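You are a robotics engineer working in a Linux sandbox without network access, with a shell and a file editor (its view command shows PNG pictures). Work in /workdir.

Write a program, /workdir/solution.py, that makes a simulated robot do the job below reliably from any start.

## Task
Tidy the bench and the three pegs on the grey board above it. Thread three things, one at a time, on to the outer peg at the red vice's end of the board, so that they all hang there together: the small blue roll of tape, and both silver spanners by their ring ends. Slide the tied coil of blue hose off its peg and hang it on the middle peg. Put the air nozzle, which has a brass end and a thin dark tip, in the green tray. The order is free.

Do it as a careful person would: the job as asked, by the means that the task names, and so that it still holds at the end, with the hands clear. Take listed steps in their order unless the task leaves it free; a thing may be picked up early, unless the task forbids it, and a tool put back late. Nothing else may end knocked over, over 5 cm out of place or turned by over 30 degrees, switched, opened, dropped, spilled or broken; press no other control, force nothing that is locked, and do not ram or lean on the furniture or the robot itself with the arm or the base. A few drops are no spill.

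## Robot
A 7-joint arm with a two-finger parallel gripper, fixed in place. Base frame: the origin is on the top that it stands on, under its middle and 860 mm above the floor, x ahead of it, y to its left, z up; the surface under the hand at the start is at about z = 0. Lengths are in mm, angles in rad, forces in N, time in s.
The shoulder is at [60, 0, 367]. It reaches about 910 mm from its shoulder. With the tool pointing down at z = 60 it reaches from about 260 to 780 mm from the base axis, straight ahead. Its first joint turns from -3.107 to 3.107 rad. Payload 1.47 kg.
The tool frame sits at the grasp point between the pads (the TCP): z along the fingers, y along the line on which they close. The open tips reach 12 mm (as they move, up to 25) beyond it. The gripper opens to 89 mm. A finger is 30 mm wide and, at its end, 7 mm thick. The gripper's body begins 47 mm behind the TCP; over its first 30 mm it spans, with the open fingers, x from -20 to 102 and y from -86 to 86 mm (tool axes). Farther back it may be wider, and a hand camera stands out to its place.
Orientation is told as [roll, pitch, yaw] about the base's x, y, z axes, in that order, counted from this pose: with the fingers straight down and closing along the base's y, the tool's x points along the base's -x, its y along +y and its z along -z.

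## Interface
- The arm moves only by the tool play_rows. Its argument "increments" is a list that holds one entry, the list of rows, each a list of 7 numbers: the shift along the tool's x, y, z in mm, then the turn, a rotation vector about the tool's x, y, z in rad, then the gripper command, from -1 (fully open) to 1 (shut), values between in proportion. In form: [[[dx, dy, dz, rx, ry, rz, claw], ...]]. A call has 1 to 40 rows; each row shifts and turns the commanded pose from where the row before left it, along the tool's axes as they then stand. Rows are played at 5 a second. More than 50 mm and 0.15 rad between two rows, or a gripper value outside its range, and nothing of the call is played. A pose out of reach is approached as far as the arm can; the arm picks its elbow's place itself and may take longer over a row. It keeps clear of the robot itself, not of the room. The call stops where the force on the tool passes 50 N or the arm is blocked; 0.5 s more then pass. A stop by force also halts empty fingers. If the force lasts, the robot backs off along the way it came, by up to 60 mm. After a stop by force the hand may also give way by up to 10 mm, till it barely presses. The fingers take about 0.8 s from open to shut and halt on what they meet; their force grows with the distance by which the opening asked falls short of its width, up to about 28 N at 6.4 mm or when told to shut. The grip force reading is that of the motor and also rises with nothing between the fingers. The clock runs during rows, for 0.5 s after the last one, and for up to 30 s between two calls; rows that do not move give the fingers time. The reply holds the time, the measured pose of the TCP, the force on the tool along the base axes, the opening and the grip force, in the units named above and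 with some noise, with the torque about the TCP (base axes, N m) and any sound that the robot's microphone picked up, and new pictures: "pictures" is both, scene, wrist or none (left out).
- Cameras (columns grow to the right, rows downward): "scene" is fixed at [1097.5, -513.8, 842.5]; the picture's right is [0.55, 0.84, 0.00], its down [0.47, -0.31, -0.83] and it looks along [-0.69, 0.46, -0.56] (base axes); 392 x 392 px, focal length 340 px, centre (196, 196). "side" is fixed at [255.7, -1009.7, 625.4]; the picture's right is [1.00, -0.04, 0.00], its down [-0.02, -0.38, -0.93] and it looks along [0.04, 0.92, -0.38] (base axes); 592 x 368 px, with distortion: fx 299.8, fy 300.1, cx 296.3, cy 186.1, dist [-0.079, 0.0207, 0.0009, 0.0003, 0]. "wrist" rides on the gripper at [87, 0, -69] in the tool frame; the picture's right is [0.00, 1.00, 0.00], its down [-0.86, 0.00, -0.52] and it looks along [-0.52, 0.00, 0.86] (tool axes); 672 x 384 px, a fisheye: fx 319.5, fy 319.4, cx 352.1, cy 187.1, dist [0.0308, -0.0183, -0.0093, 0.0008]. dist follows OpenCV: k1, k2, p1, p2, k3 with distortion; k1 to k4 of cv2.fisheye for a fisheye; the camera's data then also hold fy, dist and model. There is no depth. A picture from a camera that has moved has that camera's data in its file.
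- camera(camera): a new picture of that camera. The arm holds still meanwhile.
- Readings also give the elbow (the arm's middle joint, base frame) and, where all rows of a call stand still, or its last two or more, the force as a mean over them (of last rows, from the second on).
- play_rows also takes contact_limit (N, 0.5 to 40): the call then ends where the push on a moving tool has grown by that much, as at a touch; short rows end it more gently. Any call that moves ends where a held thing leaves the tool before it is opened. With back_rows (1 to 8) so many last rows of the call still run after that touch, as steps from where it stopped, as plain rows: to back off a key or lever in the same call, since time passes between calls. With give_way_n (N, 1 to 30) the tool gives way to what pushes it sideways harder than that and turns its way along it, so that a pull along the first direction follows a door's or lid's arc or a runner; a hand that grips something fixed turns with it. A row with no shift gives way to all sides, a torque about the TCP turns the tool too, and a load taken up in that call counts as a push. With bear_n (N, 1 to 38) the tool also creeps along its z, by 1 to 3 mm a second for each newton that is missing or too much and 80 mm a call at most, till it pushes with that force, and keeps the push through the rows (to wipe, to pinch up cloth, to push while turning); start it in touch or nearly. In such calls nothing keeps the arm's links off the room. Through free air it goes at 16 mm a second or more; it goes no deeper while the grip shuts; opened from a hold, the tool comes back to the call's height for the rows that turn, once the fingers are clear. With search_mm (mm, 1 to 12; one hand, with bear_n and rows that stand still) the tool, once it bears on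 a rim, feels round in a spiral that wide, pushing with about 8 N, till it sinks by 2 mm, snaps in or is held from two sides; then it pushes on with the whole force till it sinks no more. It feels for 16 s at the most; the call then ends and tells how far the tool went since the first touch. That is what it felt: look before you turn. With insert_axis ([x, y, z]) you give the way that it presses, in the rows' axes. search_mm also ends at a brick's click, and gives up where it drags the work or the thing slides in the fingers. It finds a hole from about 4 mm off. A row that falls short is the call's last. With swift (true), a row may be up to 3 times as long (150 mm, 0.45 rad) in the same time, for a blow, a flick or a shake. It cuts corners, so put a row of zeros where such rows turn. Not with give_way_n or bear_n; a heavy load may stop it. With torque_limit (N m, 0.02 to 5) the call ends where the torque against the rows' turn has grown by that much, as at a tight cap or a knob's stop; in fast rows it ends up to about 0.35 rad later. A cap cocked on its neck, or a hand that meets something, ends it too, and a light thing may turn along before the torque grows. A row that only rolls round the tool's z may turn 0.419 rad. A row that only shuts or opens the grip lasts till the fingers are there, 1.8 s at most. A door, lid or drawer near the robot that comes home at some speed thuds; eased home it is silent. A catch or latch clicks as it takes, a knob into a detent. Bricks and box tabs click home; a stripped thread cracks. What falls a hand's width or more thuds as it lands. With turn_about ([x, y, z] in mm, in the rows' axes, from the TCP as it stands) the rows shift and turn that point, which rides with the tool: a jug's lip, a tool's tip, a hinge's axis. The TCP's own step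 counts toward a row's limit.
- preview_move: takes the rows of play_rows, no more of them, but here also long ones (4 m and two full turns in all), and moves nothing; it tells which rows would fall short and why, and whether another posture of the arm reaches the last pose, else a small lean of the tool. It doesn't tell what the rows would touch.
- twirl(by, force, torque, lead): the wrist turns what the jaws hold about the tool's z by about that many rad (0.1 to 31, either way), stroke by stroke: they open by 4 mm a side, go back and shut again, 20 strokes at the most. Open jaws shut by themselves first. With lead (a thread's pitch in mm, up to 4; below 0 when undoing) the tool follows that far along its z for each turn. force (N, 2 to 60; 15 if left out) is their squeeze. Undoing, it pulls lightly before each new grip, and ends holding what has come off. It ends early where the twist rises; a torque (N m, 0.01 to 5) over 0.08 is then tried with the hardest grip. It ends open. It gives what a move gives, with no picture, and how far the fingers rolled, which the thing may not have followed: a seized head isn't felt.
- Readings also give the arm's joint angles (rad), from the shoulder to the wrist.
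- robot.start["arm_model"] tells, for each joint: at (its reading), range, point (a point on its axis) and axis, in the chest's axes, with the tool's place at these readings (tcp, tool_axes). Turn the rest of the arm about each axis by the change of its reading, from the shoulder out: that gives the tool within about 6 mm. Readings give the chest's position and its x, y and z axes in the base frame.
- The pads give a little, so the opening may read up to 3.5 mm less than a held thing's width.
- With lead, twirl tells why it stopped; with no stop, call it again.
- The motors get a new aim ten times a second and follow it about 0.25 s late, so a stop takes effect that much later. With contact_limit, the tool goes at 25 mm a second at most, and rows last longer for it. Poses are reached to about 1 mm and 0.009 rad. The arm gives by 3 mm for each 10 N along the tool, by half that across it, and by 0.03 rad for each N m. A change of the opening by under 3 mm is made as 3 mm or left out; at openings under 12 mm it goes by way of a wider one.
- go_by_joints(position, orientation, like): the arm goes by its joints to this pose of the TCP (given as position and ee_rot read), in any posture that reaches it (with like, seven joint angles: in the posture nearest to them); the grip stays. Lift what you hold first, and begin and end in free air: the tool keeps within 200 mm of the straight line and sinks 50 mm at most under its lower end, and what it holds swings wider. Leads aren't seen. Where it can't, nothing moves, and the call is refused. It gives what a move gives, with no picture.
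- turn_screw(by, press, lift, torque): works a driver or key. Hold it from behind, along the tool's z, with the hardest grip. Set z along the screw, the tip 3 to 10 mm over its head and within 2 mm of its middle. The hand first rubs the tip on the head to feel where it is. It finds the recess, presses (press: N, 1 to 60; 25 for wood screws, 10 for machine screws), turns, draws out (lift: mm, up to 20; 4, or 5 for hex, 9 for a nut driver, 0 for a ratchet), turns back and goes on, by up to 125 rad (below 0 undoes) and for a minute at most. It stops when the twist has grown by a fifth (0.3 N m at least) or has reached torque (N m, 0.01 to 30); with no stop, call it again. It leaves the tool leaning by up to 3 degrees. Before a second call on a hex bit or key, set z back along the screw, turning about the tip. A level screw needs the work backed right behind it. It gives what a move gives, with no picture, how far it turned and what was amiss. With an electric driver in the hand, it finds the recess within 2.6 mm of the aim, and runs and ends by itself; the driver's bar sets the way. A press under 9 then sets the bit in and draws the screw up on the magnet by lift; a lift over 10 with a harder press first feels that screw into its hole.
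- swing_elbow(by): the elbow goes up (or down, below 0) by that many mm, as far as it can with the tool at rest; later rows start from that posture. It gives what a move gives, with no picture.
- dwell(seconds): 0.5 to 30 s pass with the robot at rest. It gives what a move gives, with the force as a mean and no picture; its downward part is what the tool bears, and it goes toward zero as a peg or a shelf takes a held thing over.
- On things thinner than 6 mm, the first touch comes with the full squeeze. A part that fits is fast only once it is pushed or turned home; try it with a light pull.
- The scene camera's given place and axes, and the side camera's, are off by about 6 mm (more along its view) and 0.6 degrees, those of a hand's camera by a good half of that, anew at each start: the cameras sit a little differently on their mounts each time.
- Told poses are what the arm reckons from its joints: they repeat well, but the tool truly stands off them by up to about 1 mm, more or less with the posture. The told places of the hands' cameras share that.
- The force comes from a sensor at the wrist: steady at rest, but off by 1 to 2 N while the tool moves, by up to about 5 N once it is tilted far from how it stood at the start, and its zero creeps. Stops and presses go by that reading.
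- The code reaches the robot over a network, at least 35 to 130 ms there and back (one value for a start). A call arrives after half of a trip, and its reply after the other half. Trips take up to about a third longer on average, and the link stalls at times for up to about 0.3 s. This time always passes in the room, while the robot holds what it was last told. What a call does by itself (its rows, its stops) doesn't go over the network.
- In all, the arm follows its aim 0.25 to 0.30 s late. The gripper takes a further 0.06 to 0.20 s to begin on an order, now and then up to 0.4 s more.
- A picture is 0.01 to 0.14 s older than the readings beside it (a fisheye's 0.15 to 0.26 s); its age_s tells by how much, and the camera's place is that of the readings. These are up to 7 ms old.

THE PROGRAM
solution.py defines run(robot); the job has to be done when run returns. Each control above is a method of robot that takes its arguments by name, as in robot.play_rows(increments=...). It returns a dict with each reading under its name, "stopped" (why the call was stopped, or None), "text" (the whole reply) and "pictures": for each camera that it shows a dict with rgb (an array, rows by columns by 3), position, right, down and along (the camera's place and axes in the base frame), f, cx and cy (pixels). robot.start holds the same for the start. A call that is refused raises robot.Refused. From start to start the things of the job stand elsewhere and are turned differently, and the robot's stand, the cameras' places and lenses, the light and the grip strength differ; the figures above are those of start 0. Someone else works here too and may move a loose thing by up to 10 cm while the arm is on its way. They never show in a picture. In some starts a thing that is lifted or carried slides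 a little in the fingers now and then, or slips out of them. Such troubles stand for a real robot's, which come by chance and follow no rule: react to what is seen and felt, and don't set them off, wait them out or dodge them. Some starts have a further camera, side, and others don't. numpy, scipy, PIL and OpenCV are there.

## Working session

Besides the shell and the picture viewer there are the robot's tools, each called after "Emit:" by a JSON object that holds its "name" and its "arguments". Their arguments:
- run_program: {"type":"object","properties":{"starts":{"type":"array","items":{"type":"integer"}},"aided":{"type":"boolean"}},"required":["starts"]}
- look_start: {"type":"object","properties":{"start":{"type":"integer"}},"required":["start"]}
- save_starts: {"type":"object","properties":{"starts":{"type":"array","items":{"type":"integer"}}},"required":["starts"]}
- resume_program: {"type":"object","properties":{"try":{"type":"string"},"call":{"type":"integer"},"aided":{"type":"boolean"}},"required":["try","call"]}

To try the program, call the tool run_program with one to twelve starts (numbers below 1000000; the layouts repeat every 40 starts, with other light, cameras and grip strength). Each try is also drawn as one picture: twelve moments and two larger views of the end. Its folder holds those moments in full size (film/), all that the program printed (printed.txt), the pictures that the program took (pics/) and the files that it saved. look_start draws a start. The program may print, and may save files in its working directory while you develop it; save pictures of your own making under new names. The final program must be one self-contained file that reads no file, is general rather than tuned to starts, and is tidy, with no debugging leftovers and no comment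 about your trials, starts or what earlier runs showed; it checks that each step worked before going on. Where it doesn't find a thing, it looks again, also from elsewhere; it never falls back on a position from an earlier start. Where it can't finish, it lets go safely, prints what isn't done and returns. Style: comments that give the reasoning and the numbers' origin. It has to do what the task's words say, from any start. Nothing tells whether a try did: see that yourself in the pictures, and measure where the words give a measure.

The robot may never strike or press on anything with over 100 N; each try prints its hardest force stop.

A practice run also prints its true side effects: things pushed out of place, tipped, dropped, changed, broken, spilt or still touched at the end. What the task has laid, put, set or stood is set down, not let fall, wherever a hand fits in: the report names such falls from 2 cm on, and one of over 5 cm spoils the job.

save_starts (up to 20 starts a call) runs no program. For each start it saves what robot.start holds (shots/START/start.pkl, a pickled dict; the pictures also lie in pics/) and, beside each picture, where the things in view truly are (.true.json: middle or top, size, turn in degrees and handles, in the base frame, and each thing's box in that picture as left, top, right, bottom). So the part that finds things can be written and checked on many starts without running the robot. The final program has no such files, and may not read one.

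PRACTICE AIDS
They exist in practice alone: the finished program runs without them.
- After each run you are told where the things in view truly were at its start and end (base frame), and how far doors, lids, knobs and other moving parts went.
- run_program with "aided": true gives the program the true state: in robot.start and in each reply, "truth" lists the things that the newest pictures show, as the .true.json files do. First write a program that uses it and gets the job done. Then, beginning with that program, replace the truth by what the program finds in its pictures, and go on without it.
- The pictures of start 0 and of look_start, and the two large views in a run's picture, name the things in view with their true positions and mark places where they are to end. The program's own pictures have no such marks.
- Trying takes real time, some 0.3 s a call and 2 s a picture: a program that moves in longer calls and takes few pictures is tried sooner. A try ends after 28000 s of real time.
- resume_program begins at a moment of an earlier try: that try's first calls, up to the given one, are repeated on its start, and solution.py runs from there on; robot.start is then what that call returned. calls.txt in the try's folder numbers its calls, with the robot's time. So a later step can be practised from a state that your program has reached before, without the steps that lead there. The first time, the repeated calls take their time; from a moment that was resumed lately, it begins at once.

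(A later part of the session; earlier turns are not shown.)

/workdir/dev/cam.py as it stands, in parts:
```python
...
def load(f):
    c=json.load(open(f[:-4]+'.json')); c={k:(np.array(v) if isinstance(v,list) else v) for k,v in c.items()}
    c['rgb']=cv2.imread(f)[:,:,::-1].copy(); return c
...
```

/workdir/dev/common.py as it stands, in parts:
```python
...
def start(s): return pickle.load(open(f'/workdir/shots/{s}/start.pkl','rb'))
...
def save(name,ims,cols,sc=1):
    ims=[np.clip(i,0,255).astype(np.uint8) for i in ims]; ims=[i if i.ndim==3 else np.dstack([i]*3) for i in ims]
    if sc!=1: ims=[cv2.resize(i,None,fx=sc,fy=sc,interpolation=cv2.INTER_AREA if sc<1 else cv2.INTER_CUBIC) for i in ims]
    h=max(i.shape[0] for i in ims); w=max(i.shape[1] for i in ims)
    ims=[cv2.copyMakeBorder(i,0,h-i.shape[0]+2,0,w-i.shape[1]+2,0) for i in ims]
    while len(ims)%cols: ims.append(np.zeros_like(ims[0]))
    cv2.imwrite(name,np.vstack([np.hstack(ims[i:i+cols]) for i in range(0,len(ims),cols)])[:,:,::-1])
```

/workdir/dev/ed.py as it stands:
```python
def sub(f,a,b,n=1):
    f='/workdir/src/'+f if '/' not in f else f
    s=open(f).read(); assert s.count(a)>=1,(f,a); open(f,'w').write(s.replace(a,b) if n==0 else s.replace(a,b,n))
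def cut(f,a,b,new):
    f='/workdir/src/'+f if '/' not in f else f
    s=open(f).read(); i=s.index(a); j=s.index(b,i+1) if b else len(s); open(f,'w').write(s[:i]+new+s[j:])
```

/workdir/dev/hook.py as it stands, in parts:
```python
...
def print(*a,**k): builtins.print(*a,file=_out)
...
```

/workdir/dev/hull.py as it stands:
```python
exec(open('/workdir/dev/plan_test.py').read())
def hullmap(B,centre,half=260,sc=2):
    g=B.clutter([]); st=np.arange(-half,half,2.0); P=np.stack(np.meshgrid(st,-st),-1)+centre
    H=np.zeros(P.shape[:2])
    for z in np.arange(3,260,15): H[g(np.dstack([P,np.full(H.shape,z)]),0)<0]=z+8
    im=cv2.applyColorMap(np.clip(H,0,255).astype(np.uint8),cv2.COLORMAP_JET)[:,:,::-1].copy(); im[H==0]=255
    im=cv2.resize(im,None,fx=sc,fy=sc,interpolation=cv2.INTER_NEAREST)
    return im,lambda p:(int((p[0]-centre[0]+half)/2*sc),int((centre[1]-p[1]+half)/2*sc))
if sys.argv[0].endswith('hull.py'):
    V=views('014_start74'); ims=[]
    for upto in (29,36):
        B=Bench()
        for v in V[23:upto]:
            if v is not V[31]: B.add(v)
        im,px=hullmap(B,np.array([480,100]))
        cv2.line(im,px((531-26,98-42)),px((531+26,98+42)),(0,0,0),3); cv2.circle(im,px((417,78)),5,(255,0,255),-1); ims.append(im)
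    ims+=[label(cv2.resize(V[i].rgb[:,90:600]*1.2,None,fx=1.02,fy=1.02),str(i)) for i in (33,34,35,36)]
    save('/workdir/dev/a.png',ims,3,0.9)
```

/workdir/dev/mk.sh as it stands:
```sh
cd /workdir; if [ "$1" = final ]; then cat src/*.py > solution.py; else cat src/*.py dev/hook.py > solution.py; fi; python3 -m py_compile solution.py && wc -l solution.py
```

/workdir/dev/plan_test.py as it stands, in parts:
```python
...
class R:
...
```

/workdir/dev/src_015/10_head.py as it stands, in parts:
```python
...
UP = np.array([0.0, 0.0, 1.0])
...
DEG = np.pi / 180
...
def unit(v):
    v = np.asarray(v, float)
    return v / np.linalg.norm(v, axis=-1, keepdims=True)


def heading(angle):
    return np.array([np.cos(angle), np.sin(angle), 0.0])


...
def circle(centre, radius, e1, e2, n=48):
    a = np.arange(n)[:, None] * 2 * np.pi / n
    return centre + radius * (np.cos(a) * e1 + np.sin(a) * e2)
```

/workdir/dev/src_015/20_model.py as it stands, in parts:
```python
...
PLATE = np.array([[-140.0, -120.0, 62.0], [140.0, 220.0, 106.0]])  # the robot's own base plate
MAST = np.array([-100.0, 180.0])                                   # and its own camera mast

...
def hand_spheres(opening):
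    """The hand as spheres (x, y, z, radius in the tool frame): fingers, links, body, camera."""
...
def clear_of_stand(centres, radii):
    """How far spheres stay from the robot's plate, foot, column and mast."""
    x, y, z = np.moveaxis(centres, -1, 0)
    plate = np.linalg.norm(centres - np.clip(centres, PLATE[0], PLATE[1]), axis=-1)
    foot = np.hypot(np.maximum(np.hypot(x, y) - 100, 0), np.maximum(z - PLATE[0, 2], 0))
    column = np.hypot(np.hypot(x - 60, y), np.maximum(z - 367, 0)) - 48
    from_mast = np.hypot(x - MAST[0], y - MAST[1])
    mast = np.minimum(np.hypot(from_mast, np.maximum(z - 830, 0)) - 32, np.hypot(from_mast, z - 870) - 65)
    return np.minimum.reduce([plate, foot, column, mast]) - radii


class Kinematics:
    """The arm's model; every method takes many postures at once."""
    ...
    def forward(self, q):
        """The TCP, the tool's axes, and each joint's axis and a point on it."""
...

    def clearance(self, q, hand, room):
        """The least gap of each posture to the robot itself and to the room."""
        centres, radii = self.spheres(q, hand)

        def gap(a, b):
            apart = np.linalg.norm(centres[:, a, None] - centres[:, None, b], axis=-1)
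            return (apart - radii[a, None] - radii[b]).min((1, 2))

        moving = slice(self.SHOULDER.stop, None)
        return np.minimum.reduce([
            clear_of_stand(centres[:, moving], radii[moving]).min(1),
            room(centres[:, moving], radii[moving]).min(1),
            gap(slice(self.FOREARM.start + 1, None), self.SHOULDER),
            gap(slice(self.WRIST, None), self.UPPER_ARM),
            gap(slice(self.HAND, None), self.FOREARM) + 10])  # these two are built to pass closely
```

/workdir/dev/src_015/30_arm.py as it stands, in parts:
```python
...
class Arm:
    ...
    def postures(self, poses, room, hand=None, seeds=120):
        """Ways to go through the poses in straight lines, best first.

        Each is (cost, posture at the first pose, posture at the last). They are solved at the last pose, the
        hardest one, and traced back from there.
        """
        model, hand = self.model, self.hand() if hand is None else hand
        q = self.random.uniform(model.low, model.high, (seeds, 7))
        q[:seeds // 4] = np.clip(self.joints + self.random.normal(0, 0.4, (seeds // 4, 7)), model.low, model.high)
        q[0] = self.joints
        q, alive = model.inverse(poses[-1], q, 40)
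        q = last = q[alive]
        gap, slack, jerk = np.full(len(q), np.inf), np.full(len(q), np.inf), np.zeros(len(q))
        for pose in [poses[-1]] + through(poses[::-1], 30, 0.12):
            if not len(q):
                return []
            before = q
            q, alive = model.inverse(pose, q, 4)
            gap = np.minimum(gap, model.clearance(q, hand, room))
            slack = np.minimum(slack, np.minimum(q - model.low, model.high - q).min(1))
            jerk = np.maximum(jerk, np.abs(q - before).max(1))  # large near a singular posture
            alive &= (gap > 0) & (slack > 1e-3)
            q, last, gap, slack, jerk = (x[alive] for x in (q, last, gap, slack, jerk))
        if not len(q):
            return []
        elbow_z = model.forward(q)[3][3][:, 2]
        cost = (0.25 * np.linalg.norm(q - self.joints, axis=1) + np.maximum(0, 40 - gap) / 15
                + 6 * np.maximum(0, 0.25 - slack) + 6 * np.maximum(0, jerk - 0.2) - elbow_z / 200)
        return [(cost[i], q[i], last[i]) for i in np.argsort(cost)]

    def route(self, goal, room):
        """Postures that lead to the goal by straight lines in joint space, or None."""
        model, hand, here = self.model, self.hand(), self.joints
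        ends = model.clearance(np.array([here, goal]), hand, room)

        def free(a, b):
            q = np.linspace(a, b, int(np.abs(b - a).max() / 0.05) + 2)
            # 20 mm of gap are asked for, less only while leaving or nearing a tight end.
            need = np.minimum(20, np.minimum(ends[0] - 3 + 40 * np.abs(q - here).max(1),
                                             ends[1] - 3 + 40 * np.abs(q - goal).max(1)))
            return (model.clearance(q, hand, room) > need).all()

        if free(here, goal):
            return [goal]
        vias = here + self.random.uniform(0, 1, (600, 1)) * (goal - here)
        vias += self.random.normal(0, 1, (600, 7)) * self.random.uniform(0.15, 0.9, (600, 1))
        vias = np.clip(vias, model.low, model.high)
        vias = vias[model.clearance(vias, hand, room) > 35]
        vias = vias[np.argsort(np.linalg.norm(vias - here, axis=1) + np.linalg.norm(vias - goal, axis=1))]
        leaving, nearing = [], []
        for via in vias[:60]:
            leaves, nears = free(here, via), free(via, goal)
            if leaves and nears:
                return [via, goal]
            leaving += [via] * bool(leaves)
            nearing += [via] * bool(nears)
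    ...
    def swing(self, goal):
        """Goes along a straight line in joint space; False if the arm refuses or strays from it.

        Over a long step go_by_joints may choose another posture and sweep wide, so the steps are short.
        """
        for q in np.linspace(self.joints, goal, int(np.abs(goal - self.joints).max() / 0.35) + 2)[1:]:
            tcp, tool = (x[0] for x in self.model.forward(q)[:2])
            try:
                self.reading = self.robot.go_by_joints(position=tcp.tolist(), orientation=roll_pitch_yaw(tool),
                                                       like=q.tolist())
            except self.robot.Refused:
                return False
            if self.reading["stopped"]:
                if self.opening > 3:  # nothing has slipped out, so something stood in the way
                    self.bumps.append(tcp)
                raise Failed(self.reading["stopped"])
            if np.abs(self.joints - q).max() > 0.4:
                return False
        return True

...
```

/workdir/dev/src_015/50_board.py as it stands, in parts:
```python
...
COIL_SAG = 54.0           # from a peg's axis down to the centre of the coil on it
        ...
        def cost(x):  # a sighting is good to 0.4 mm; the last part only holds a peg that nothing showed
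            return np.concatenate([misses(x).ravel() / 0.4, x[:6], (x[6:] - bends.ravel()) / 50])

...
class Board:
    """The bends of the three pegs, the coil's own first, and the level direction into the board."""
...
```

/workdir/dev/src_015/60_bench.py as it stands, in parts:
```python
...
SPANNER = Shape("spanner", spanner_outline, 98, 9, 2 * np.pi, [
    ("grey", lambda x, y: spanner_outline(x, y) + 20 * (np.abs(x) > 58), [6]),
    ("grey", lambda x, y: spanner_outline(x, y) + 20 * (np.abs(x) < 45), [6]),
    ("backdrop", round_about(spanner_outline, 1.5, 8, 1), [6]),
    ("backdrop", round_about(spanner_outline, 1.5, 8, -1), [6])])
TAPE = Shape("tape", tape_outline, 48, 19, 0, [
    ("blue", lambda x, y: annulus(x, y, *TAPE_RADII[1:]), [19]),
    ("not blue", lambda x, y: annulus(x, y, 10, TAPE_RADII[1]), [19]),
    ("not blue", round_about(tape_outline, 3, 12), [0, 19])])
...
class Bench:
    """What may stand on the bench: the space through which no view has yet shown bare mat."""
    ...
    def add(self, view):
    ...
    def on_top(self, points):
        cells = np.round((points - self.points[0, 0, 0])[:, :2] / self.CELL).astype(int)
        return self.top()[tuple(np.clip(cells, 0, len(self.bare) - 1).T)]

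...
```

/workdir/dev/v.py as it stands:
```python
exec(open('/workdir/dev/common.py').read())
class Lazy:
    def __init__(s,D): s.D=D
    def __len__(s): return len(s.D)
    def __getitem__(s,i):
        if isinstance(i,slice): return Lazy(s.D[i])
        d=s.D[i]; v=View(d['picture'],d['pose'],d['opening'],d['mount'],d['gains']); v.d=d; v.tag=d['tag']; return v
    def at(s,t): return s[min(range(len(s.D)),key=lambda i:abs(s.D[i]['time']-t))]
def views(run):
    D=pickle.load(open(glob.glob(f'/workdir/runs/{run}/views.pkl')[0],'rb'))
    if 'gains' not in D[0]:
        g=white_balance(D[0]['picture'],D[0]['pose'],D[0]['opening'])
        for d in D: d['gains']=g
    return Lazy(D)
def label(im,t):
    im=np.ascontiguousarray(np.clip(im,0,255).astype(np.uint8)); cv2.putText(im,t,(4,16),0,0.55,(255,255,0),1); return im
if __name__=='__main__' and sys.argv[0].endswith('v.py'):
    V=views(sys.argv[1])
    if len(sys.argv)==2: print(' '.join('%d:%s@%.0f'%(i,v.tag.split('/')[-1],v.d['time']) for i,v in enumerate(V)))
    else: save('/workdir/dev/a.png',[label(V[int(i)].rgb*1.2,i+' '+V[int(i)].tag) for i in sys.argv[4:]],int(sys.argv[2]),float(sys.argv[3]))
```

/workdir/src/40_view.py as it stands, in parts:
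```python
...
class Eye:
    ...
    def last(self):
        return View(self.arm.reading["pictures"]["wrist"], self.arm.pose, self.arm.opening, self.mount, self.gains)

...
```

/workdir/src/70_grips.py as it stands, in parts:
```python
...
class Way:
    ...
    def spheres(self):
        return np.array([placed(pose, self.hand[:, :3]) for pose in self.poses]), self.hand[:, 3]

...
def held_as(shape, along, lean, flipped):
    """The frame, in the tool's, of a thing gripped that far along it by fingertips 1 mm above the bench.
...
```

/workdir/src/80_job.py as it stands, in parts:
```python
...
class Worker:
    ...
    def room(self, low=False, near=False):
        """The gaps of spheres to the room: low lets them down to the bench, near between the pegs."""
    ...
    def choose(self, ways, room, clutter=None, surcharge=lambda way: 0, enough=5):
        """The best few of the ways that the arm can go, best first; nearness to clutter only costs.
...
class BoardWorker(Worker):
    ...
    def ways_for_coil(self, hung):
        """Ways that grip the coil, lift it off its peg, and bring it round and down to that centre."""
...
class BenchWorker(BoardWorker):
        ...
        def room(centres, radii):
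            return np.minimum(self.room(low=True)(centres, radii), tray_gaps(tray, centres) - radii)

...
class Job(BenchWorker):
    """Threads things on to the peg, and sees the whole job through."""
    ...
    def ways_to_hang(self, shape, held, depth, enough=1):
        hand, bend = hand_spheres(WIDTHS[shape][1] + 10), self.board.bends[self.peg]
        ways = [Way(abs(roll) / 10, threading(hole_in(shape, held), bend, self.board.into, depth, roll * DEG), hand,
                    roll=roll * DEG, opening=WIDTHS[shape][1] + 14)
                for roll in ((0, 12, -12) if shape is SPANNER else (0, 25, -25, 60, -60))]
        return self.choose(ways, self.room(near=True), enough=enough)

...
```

```bash
cd /workdir; cat > dev/t2.py <<'E'
exec(open('/workdir/dev/common.py').read())
D=pickle.load(open('runs/021_start66/probe.pkl','rb')); m=Kinematics(start(26))
import collections
print(collections.Counter((d[0],'R' if d[3] is None else 'dev' if np.abs(d[3]-d[1]).max()>0.15 else 'ok') for d in D))
for tag,q,was,got,t,st,pose in D:
    if tag!='self' and (got is None or np.abs(got-q).max()>0.15 or t>2): print(tag,q,None if got is None else got-q,round(t,1),'step',np.abs(q-was).max().round(2))
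A=np.array([d[1] for d in D if d[0]!='self' and d[3] is not None and np.abs(d[3]-d[1]).max()<=0.15])
print('ok q6,q7',A[(A[:,5]<-1.3)&(np.abs(A[:,6]-1)<0.15)][:,5:].tolist().__len__())
hand=hand_spheres(8)
def parts(q):
    c,r=m.spheres(q[None],hand); c=c[0]; x,y,z=c.T
    fm=np.hypot(x-MAST[0],y-MAST[1]); mast=np.hypot(fm,np.maximum(z-830,0))-32-r; head=np.hypot(fm,z-870)-65-r
    col=np.hypot(np.hypot(x-60,y),np.maximum(z-367,0))-48-r; col[:4]=999
    gap=lambda a,b:(np.linalg.norm(c[a,None]-c[None,b],axis=-1)-r[a,None]-r[b]).min()
    return 'mast %3.0f(%d z%.0f) head %3.0f(%d) col %3.0f sh %3.0f up %3.0f'%(mast.min(),mast.argmin(),z[mast.argmin()],head.min(),head.argmin(),col.min(),gap(slice(11,None),slice(0,4)),gap(slice(15,None),slice(0,10))),min(mast.min(),head.min())
S=[d for d in D if d[0]=='self']
bad=[d for d in S if d[3] is None or np.abs(d[3]-d[1]).max()>0.15]
for d in bad[::max(1,len(bad)//30)]: print(d[1],'R' if d[3] is None else np.abs(d[3]-d[1]).max().round(2),parts(d[1])[0])
print('ok, nearest mast')
for d in sorted([d for d in S if not any(d is b for b in bad)],key=lambda d:parts(d[1])[1])[:12]: print(d[1],parts(d[1])[0])
E
python3 dev/t2.py
```

```text
Counter({('self', 'ok'): 234, ('any', 'ok'): 132, ('level', 'ok'): 105, ('move', 'ok'): 23, ('self', 'R'): 15, ('level', 'dev'): 4, ('any', 'dev'): 3, ('self', 'dev'): 3, ('move', 'dev'): 1})
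move [-1.34 -0.02  0.1   1.54 -0.72  0.67  1.45] [ 0.24  0.   -0.23 -0.01 -0.01  0.01  0.  ] 1.2 step 0.37
level [-2.11  0.81  0.27  1.27 -1.72 -1.44  1.09] [ 2.2  -1.95 -1.77  0.71  2.28  2.13 -2.82] 4.5 step 0.3
any [-2.18  0.74  0.22  1.44 -2.09 -1.28  0.57] [ 0.04 -0.01 -0.07  0.01  0.05 -0.02 -0.03] 2.0 step 0.36
any [-2.05  1.04  0.35  1.11 -1.77 -1.44  1.17] [-0.08  0.04  0.17 -0.01 -0.14  0.07  0.03] 1.3 step 0.31
level [-2.02  0.76  0.33  1.2  -1.75 -1.43  1.23] [-0.09  0.03  0.16 -0.01 -0.1   0.07  0.02] 1.8 step 0.26
any [-2.12  0.98  0.49  1.16 -2.01 -1.42  1.65] [-0.02  0.01  0.04  0.   -0.03  0.02  0.01] 2.1 step 0.34
any [-2.1   0.81  0.26  1.15 -1.88 -1.59  1.08] [-0.1   0.04  0.2  -0.02 -0.13  0.07  0.04] 1.1 step 0.32
any [-2.13  0.94  0.41  1.11 -2.01 -1.43  0.79] [-0.08  0.05  0.18 -0.02 -0.14  0.06  0.05] 1.5 step 0.33
level [-2.21  0.79  0.38  1.14 -1.89 -1.39  1.1 ] [-0.08  0.03  0.17 -0.01 -0.12  0.07  0.03] 2.0 step 0.26
level [-2.09  0.69  0.39  1.14 -1.71 -1.09  1.32] [ 0.03 -0.01 -0.06  0.    0.03 -0.02 -0.01] 2.1 step 0.3
level [-2.17  0.78  0.33  1.26 -1.68 -1.27  1.12] [-0.2   0.09  0.37 -0.02 -0.26  0.16  0.06] 1.7 step 0.3
move [-1.32 -0.1   0.14  1.54 -0.32  0.96  1.47] [-0.01  0.    0.01 -0.   -0.01  0.    0.  ] 2.1 step 0.41
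move [-1.   -0.3   0.16  1.7   0.    1.3   1.48] [ 0.02  0.01 -0.02 -0.   -0.01  0.    0.01] 2.1 step 0.34
ok q6,q7 55
[-0.58 -0.07  0.27  1.67 -0.32  2.29  1.28] 0.17 mast 145(2 z477) head 225(5) col 119 sh 213 up 174
[-1.39 -1.28  0.81  2.57 -0.15  0.64  1.23] R mast  39(6 z542) head 219(8) col 119 sh 104 up 165
[-1.38 -1.6   0.7   3.1   0.    0.83  1.17] R mast  42(4 z362) head 284(8) col  62 sh  21 up  33
[-2.01 -1.28 -0.45  2.53 -0.5   0.91  0.71] R mast  10(13 z645) head 123(16) col 119 sh 141 up 192
[-1.73 -1.21 -0.04  2.01 -0.35  1.    1.31] R mast  62(13 z790) head  47(14) col 119 sh 198 up 192
[-1.66 -1.07  0.81  2.16  0.06  1.13  2.03] 0.23 mast  87(6 z590) head 204(7) col 119 sh 166 up 192
[-1.39 -1.41  1.01  2.28 -0.04  1.4   2.31] R mast  44(4 z402) head 268(7) col 119 sh 143 up 178
[-1.5  -1.49  1.24  2.49 -0.35  1.38  2.44] 0.35 mast  69(4 z385) head 321(6) col 119 sh 104 up 134
[-0.5  -0.72  0.21  2.16 -0.14  1.08  1.13] R mast  22(5 z622) head 101(9) col 119 sh 179 up 192
[-0.52 -0.79  0.17  1.9  -0.48  0.7   0.82] R mast   8(5 z611) head  78(9) col 119 sh 206 up 192
[-0.39 -0.72  0.43  1.94  0.1   1.34  1.68] R mast  19(9 z708) head  78(9) col 119 sh 201 up 192
[-0.47 -0.75  0.42  2.22 -0.36  1.42  1.73] R mast  10(5 z615) head  99(9) col 119 sh 170 up 192
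[-0.38 -0.78  0.44  2.39 -0.17  1.7   1.26] R mast  16(5 z609) head 111(9) col 119 sh 149 up 152
[-0.44 -0.88  0.19  2.13 -0.02  1.57  1.16] R mast  10(5 z593) head  95(9) col 119 sh 183 up 192
[-0.04 -0.72  0.71  2.23 -0.07  1.62  1.25] R mast  10(9 z679) head  99(9) col 119 sh 161 up 174
[-0.36 -0.69  0.49  2.3   0.01  2.01  0.87] R mast  27(5 z622) head 108(9) col  93 sh  78 up  78
[-0.26 -1.16  0.3   2.51  0.23  1.47  1.37] R mast  10(9 z616) head 152(10) col 119 sh 137 up 137
[ 0.36 -1.49  0.49  2.79  0.4   1.75  1.69] R mast  71(1 z372) head 221(15) col  56 sh   8 up   8
ok, nearest mast
[-1.66 -1.42 -0.6   2.8  -0.85  0.78  0.8 ] mast   8(10 z533) head 226(12) col 119 sh 104 up 192
[-0.98 -0.79  0.67  2.27 -0.54  0.98  1.91] mast   9(5 z603) head 115(8) col 119 sh 156 up 192
[-1.46 -1.38  0.16  3.05 -0.3   0.94  1.15] mast   9(7 z522) head 217(8) col  75 sh  58 up  85
[-0.95 -0.74  0.35  2.36 -0.54  0.69  1.9 ] mast  10(5 z617) head 119(8) col 119 sh 155 up 192
[-1.29 -1.25  0.75  2.54  0.02  0.7   2.68] mast  10(6 z547) head 195(8) col 119 sh 112 up 176
[-1.31 -0.78  0.45  2.29 -0.27  1.12  1.66] mast  11(6 z633) head 119(8) col 119 sh 162 up 192
[-1.31 -1.25  0.72  2.87 -0.13  0.22  1.75] mast  11(6 z548) head 204(8) col 119 sh  59 up  91
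[-0.86 -0.7   0.62  2.31 -0.    2.32  0.9 ] mast  11(5 z618) head 124(8) col  47 sh  27 up  27
[-0.95 -0.72  0.17  2.39  0.06  1.51  1.97] mast  11(5 z621) head 125(8) col 119 sh 153 up 173
[-0.83 -0.69  0.52  2.73 -0.91  1.06  2.38] mast  12(5 z622) head 146(6) col 119 sh  92 up 144
[-0.81 -0.69  0.38  2.54 -0.42  0.78  1.9 ] mast  12(5 z624) head 145(7) col 119 sh 129 up 192
[ 0.48 -0.97  0.78  2.62 -0.68  0.97  1.88] mast  12(11 z589) head 180(12) col 119 sh  98 up 155
```

```bash
cd /workdir; cat > dev/t2.py <<'E'
exec(open('/workdir/dev/common.py').read())
D=pickle.load(open('runs/021_start66/probe.pkl','rb'))+pickle.load(open('runs/020_start66/probe.pkl','rb')); m=Kinematics(start(26))
hand=hand_spheres(8)
im=np.full((600,1200,3),255,np.uint8)
for tag,q,was,got,t,st,pose in D+[('',np.array(q),0,None,0,0,0) for q in ([-0.33,-0.91,-0.01,2.06,-0.3,1.23,1.42],[-0.45,-0.76,0.05,1.93,-0.2,1.4,1.7])]:
    c,r=m.spheres(q[None],hand); c=c[0]; g=np.hypot(*(c[:,:2]-MAST).T)-r; g[:4]=999; k=g.argmin()
    if g[k]<120:
        d=unit(c[k,:2]-MAST)*g[k]; col=(0,0,255) if got is None else (0,160,0)
        cv2.circle(im,(int(300+2*d[0]),int(300-2*d[1])),4,col,-1)
        cv2.circle(im,(int(650+4*g[k]),int(600-(c[k,2]-300))),4,col,-1)
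cv2.circle(im,(300,300),64,(0,0,0),1); cv2.imwrite('dev/a.png',im)
for q6,q7 in ((-1.35,1.0),(-1.35,0),(-1.35,2)):
    q=np.array([-2.13,0.7,0.33,1.25,-1.73,q6,q7]); t,T,a,p=m.forward(q); print(q7,(p[4,0]-t[0])@T[0],(p[4,0]-150*a[4,0]-t[0])@T[0])
print(start(26)['pictures']['scene']['position'])
E
python3 dev/t2.py
```

```text
Traceback (most recent call last):
  File "/workdir/dev/t2.py", line 5, in <module>
    for tag,q,was,got,t,st,pose in D+[('',np.array(q),0,None,0,0,0) for q in ([-0.33,-0.91,-0.01,2.06,-0.3,1.23,1.42],[-0.45,-0.76,0.05,1.93,-0.2,1.4,1.7])]:
        ^^^^^^^^^^^^^^^^^^^^^^^
ValueError: not enough values to unpack (expected 7, got 6)
```

View /workdir/dev/a.png

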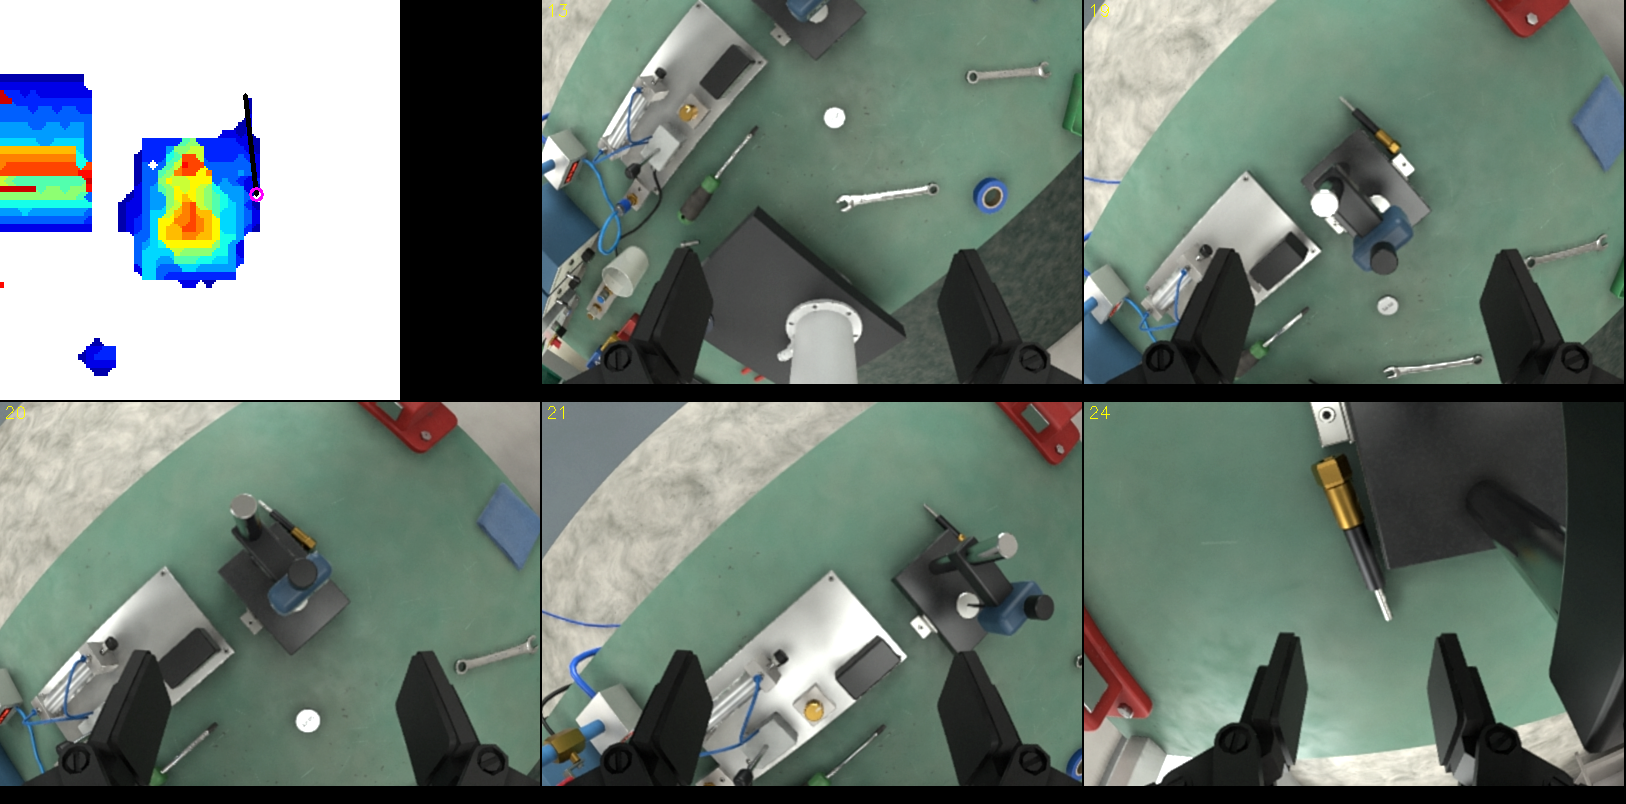

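View /workdir/runs/021_start66/film/09_560s.png

```text
The path /workdir/runs/021_start66/film/09_560s.png does not exist. Please provide a valid path.
```

```bash
cd /workdir; sed -i 's/for tag,q,was,got,t,st,pose in D/for tag,q,was,got,*_ in D/; s/(600,1200,3)/(420,1100,3)/; s/300-2\*d\[1\]/120-2*d[1]/; s/(300,300),64/(300,120),64/; s/int(600-(c\[k,2\]-300))/int(420-0.7*(c[k,2]-300))/' dev/t2.py; python3 dev/t2.py
```

```text
1.0 [ -41.03   63.86 -246.82] [  38.05  -59.3  -279.67]
0 [ -75.95   -0.1  -246.82] [  70.41   -0.11 -279.67]
2 [  31.66   69.03 -246.82] [ -29.24  -64.05 -279.67]
[ 714.1 -760.4  796.5]
```

View /workdir/dev/a.png

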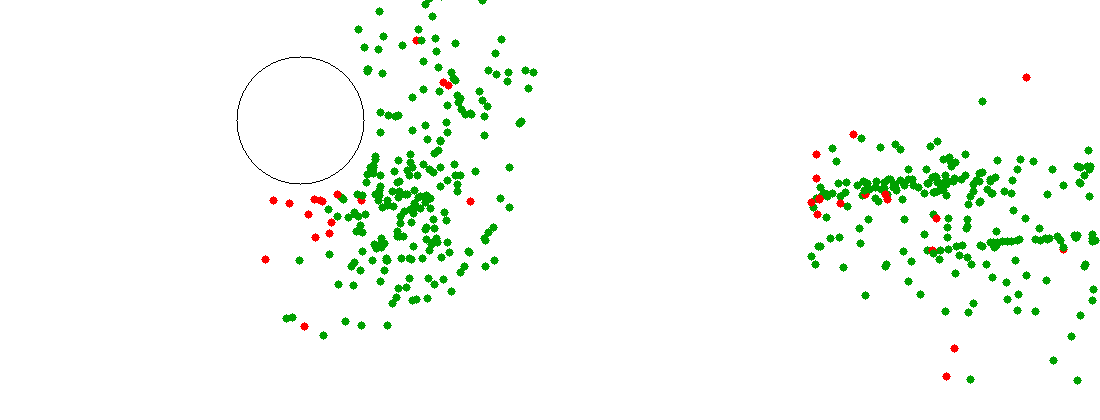

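```bash
cd /workdir; cat > dev/reach.py <<'E'
exec(open('/workdir/dev/plan_test.py').read().split("if __name__")[0])
seen=set()
for s in range(40):
    T={}
    for f in glob.glob(f'/workdir/shots/*/pics/*.true.json'):
        if int(f.split('/')[3])%40==s:
            for t in json.load(open(f))['things']: T[t['name']]=t
    if 'right peg' not in T and 'middle peg' not in T: print(s,'unseen'); continue
    t=T.get('right peg') or T['middle peg']; a=t['yaw']*DEG; into=heading(a+np.pi/2); ac=heading(a)
    p=np.array(t['top'])+(0 if 'right peg' in T else 160*ac)-35*into-3*UP
    r=R(); r.start=start(s); J=Job(r); J.board=Board([p-320*ac,p-160*ac,p],into); J.peg=2; out=[]
    for shape,held,d in ((SPANNER,held_as(SPANNER,20,0,0),52),(SPANNER,held_as(SPANNER,20,0,0),39),(TAPE,held_as(TAPE,0,0,0),21)):
        W=J.ways_to_hang(shape,held,d); out.append('%.1f+%.1f(%d)'%(W[0].cost,W[0].postures[0][0],len(W[0].postures)) if W else 'NONE')
    J.coil=(p-320*ac+35*into-COIL_SAG*UP,into); W=J.choose(J.ways_for_coil(J.coil[0]+160*ac),J.room(near=True),enough=2)
    out.append('coil %.1f+%.1f'%(W[0].cost,W[0].postures[0][0]) if W else 'NONE')
    print(s,round(t['yaw']),round(p@ac),*out,flush=True)
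E
python3 dev/reach.py > dev/reach_old.txt; cat > dev/t2.py <<'E'
exec(open('/workdir/dev/ed.py').read())
sub('20_model.py','MAST = np.array([-100.0, 180.0])                                   # and its own camera mast','MAST = np.array([-110.0, 160.0])  # its own camera mast, with the space that the arm keeps from it')
sub('20_model.py','np.maximum(z - 830, 0)) - 32, np.hypot(from_mast, z - 870) - 65)','np.maximum(z - 830, 0)) - 48, np.hypot(from_mast, z - 870) - 80)')
sub('20_model.py','''    def clearance(self, q, hand, room):''','''    @staticmethod
    def wrist_margin(q):
        """Below zero with the wrist bent far back at the roll where go_by_joints may swap postures and sweep wide."""
        return np.maximum(q[:, 5] + 1.15, np.abs(q[:, 6] - 1.0) - 0.35)

    def clearance(self, q, hand, room):''')
sub('30_arm.py','''        return [(cost[i], q[i], last[i]) for i in np.argsort(cost)]''','''        return [(cost[i], q[i], last[i]) for i in np.argsort(cost) if model.wrist_margin(q[[i]]) > 0]''')
sub('30_arm.py','''        ends = model.clearance(np.array([here, goal]), hand, room)
''','''
        def gaps(q):
            return np.minimum(model.clearance(q, hand, room), 20 + 100 * model.wrist_margin(q))

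        ends = gaps(np.array([here, goal]))
''')
sub('30_arm.py','return (model.clearance(q, hand, room) > need).all()','return (gaps(q) > need).all()')
sub('30_arm.py','vias = vias[model.clearance(vias, hand, room) > 35]','vias = vias[gaps(vias) > 35]')
E
python3 dev/t2.py; python3 dev/reach.py > dev/reach_new.txt; paste dev/reach_old.txt <(cut -d' ' -f4- dev/reach_new.txt)
```

```text
0 -45 470 0.0+-0.1(7) 0.0+-1.1(11) 0.0+-1.1(10) coil 0.0+-0.2	0.0+-0.1(6) 0.0+-1.1(10) 0.0+-1.1(8) coil 0.0+-0.2
1 0 420 0.0+-1.0(17) 0.0+-1.8(23) 0.0+-1.7(15) coil 0.0+-0.3	0.0+-1.0(17) 0.0+-1.8(21) 0.0+-1.7(14) coil 0.0+-0.3
2 0 470 0.0+-1.0(19) 0.0+-1.9(21) 0.0+-1.8(15) coil 0.0+-0.9	0.0+-1.0(18) 0.0+-1.9(19) 0.0+-1.8(14) coil 0.0+-0.9
3 -45 470 0.0+-0.8(16) 0.0+-1.7(17) 0.0+-1.6(18) coil 0.0+-0.4	0.0+-0.8(16) 0.0+-1.7(16) 0.0+-1.6(17) coil 0.0+-0.4
4 -45 470 0.0+-1.0(16) 0.0+-1.8(18) 0.0+-1.7(18) coil 0.0+-0.8	0.0+-1.0(16) 0.0+-1.8(17) 0.0+-1.7(17) coil 0.0+-0.8
5 0 570 0.0+-0.6(10) 0.0+-1.4(11) 0.0+-1.3(10) coil 0.0+-0.7	0.0+-0.6(10) 0.0+-1.4(11) 0.0+-1.3(10) coil 0.0+-0.7
6 0 470 0.0+-1.0(20) 0.0+-1.9(22) 0.0+-1.8(15) coil 0.0+-0.9	0.0+-1.0(19) 0.0+-1.9(20) 0.0+-1.8(14) coil 0.0+-0.9
7 -45 470 0.0+-1.0(16) 0.0+-1.9(19) 0.0+-1.8(18) coil 0.0+-0.9	0.0+-1.0(16) 0.0+-1.9(18) 0.0+-1.8(17) coil 0.0+-0.9
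8 0 420 0.0+-1.0(17) 0.0+-1.9(23) 0.0+-1.7(16) coil 0.0+-0.3	0.0+-1.0(17) 0.0+-1.9(21) 0.0+-1.7(15) coil 0.0+-0.3
9 0 470 0.0+-0.9(20) 0.0+-1.8(22) 0.0+-1.7(12) coil 0.0+-0.7	0.0+-0.9(19) 0.0+-1.8(20) 0.0+-1.7(11) coil 0.0+-0.7
10 0 520 0.0+-1.0(19) 0.0+-1.9(19) 0.0+-1.8(13) coil 0.0+-0.9	0.0+-1.0(18) 0.0+-1.9(17) 0.0+-1.8(13) coil 0.0+-0.9
11 -90 420 0.0+0.0(7) 0.0+-1.2(8) 0.0+-1.1(6) coil 0.0+0.3	0.0+0.0(6) 0.0+-1.2(6) 0.0+-1.1(3) coil 0.0+0.3
12 -45 520 0.0+-0.1(5) 0.0+-1.1(14) 0.0+-1.0(4) coil 0.0+-0.1	0.0+-0.1(4) 0.0+-1.1(12) 0.0+-1.0(4) coil 0.0+-0.1
13 -45 470 0.0+-0.2(7) 0.0+-1.2(11) 0.0+-1.1(10) coil 0.0+-0.2	0.0+-0.2(6) 0.0+-1.2(10) 0.0+-1.1(8) coil 0.0+-0.2
14 0 470 0.0+-1.0(20) 0.0+-1.9(21) 0.0+-1.8(15) coil 0.0+-0.8	0.0+-1.0(19) 0.0+-1.9(19) 0.0+-1.8(14) coil 0.0+-0.8
15 0 520 0.0+-1.0(19) 0.0+-1.9(20) 0.0+-1.8(12) coil 0.0+-0.9	0.0+-1.0(18) 0.0+-1.9(18) 0.0+-1.8(12) coil 0.0+-0.9
16 0 470 0.0+-0.7(17) 0.0+-1.6(16) 0.0+-1.5(14) coil 0.0+-0.5	0.0+-0.7(16) 0.0+-1.6(14) 0.0+-1.5(13) coil 0.0+-0.5
17 -90 570 0.0+0.4(3) 0.0+-1.1(3) 0.0+-1.0(4) coil 0.0+-0.4	0.0+0.4(3) 0.0+-1.1(3) 0.0+-1.0(4) coil 0.0+-0.4
18 0 470 0.0+-0.3(10) 0.0+-1.1(12) 0.0+-1.1(5) coil 0.0+-0.1	0.0+-0.3(9) 0.0+-1.1(10) 0.0+-1.1(4) coil 0.0+-0.1
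19 0 520 0.0+-1.0(19) 0.0+-1.9(18) 0.0+-1.8(12) coil 0.0+-0.9	0.0+-1.0(18) 0.0+-1.9(16) 0.0+-1.8(12) coil 0.0+-0.9
20 0 470 0.0+-1.0(19) 0.0+-1.8(22) 0.0+-1.8(15) coil 0.0+-0.8	0.0+-1.0(18) 0.0+-1.8(20) 0.0+-1.8(14) coil 0.0+-0.8
21 0 570 0.0+-0.8(11) 0.0+-1.6(14) 0.0+-1.5(10) coil 0.0+-0.9	0.0+-0.8(11) 0.0+-1.6(14) 0.0+-1.5(10) coil 0.0+-0.9
22 0 470 0.0+-1.0(18) 0.0+-1.9(22) 0.0+-1.8(15) coil 0.0+-0.8	0.0+-1.0(17) 0.0+-1.9(20) 0.0+-1.8(14) coil 0.0+-0.8
23 0 570 0.0+-0.9(13) 0.0+-1.7(15) 0.0+-1.7(12) coil 0.0+-0.9	0.0+-0.9(13) 0.0+-1.7(15) 0.0+-1.7(12) coil 0.0+-0.9
24 -45 470 0.0+-0.2(7) 0.0+-1.2(11) 0.0+-1.1(10) coil 0.0+-0.2	0.0+-0.2(6) 0.0+-1.2(10) 0.0+-1.1(8) coil 0.0+-0.2
25 0 520 0.0+-1.0(19) 0.0+-1.8(20) 0.0+-1.7(12) coil 0.0+-0.9	0.0+-1.0(18) 0.0+-1.8(18) 0.0+-1.7(12) coil 0.0+-0.9
26 -45 470 0.0+-0.8(15) 0.0+-1.6(15) 0.0+-1.6(18) coil 0.0+0.1	0.0+-0.8(15) 0.0+-1.6(14) 0.0+-1.6(17) coil 0.0+0.1
27 -135 -130 0.0+1.1(8) 0.0+-0.3(10) 0.0+-0.5(7) coil 0.0+-0.5	0.0+1.1(5) 0.0+-0.3(6) 0.0+-0.5(5) coil 0.0+-0.5
28 0 420 0.0+-1.0(17) 0.0+-1.9(23) 0.0+-1.8(16) coil 0.0+-0.3	0.0+-1.0(17) 0.0+-1.9(21) 0.0+-1.8(15) coil 0.0+-0.3
29 0 570 0.0+-0.9(15) 0.0+-1.7(15) 0.0+-1.7(12) coil 0.0+-0.9	0.0+-0.9(15) 0.0+-1.7(15) 0.0+-1.7(12) coil 0.0+-0.9
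30 0 470 0.0+-1.0(20) 0.0+-1.9(22) 0.0+-1.8(14) coil 0.0+-0.9	0.0+-1.0(19) 0.0+-1.9(20) 0.0+-1.8(13) coil 0.0+-0.9
31 -45 520 0.0+0.0(5) 0.0+-1.1(13) 0.0+-1.1(4) coil 0.0+-0.3	0.0+0.0(4) 0.0+-1.1(11) 0.0+-1.1(4) coil 0.0+-0.3
32 0 470 0.0+-1.0(20) 0.0+-1.8(22) 0.0+-1.8(14) coil 0.0+-0.8	0.0+-1.0(19) 0.0+-1.8(20) 0.0+-1.8(13) coil 0.0+-0.8
33 0 470 0.0+-0.8(20) 0.0+-1.7(21) 0.0+-1.6(13) coil 0.0+-0.7	0.0+-0.8(19) 0.0+-1.7(19) 0.0+-1.6(12) coil 0.0+-0.7
34 -45 370 0.0+-0.7(13) 0.0+-1.6(15) 0.0+-1.5(17) coil 0.0+0.8	0.0+-0.7(12) 0.0+-1.6(13) 0.0+-1.5(15) coil 0.0+0.8
35 0 570 0.0+-0.9(11) 0.0+-1.7(16) 0.0+-1.7(12) coil 0.0+-0.9	0.0+-0.9(11) 0.0+-1.7(16) 0.0+-1.7(12) coil 0.0+-0.9
36 -45 470 0.0+-0.2(7) 0.0+-1.2(12) 0.0+-1.1(10) coil 0.0+-0.2	0.0+-0.2(6) 0.0+-1.2(11) 0.0+-1.1(8) coil 0.0+-0.2
37 0 470 0.0+-0.9(20) 0.0+-1.8(22) 0.0+-1.7(13) coil 0.0+-0.8	0.0+-0.9(19) 0.0+-1.8(20) 0.0+-1.7(12) coil 0.0+-0.8
38 0 520 0.0+-1.0(19) 0.0+-1.9(20) 0.0+-1.8(13) coil 0.0+-0.9	0.0+-1.0(18) 0.0+-1.9(18) 0.0+-1.8(13) coil 0.0+-0.9
39 0 470 0.0+-1.0(20) 0.0+-1.8(22) 0.0+-1.8(14) coil 0.0+-0.8	0.0+-1.0(19) 0.0+-1.8(20) 0.0+-1.8(13) coil 0.0+-0.8
```

```bash
cd /workdir; awk '$1>340 && $1<420' runs/015_start63/log.txt | cut -c1-260; cat > dev/t2.py <<'E'
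exec(open('/workdir/dev/plan_test.py').read().split("if __name__")[0]); exec(open('/workdir/dev/hull.py').read().split('\n',1)[1].split("if sys.argv")[0])
V=views('015_start63'); B=Bench()
for v in V:
    if 'survey' in v.tag: B.add(v)
im,px=hullmap(B,np.array([400,100]),650,1)
st=np.arange(-650,650,2.0); P=np.stack(np.meshgrid(st,-st),-1)+[400,100]; on=B.on_top(np.dstack([P,P[...,:1]*0]).reshape(-1,3)).reshape(P.shape[:2]); im[~on]=(90,90,90)
for b in V[-1].d['board'][0]: cv2.circle(im,px(b),4,(255,0,255),-1)
cv2.circle(im,px((570,454)),5,(255,0,0),2); cv2.circle(im,px((380,533)),5,(0,255,0),2); cv2.circle(im,px((60,0)),20,(0,0,0),2)
f=sorted(glob.glob('runs/015_start63/film/*.png'))[4]; print(f)
save('dev/a.png',[im,cv2.imread(f)[:,:,::-1]],2,1)
E
python3 dev/t2.py
```

```text
 341.2    spot spanner [270.2 -11.5   0. ]/-102 -> [270.5 -10.5   0. ]/-103 0.81
 350.9     stop: stopped in row 8: the force on the tool changed by as much as was aske F [-0.2  0.5  0.2] at [266.9 -29.6  24.8]
 350.9    settle([[336.1 -30.4  52.2]/-103 [266.1 -30.   52.2]/-103 [266.1 -30.   26.2]/-103] 1.50) = 0.07 
 362.1    fit_ring() = [0.69 [-20.6  -1.8  27. ]/0] 
 362.1    grip spanner True w 13.3 moved [-0.6 -1.8  0.7] [ 0. -2.  0.]
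 366.0   > thread(39.50)
 382.5    ! begin() Failed('the held thing left the tool; the commanded pose is now the measured one')
 382.5   ! thread(39.50) Failed('the held thing left the tool; the commanded pose is now the measured one')
 382.5  ! hang(spanner 2) Failed('the held thing left the tool; the commanded pose is now the measured one')
 382.5  > recover()
 409.0   round [570.2 453.9 486.9] {'spanner': [], 'tape': ['0.88 [398.3 -53.1   0. ]/0'], 'nozzle': ['0.90 [785.6 -80.8   0. ]/-86'], 'tray': ['0.84 [778.6 -80.9   0. ]/141']}
 409.0  > hang(spanner 2)
 409.0   > take(spanner )
runs/015_start63/film/04_169s.png
```

View /workdir/dev/a.png

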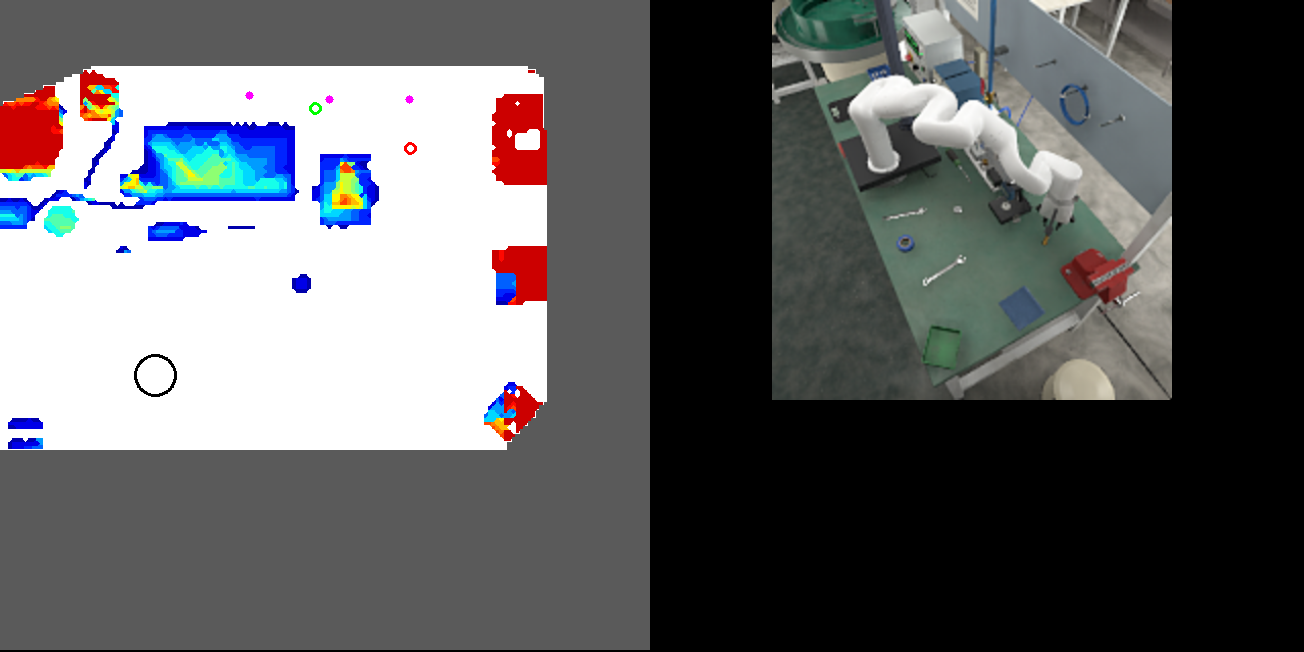

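```bash
cd /workdir; cat > dev/t2.py <<'E'
exec(open('/workdir/dev/ed.py').read())
sub('30_arm.py','''so the steps are short.
        """
        for q in np.linspace(self.joints, goal, int(np.abs(goal - self.joints).max() / 0.35) + 2)[1:]:''','''so the steps are short.
        Each takes about a second, so shorter ones still carry a load gently.
        """
        step = 0.2 if len(self.load) else 0.35
        for q in np.linspace(self.joints, goal, int(np.abs(goal - self.joints).max() / step) + 2)[1:]:''')
E
python3 dev/t2.py; sh dev/mk.sh
```

```text
1899 solution.py
```

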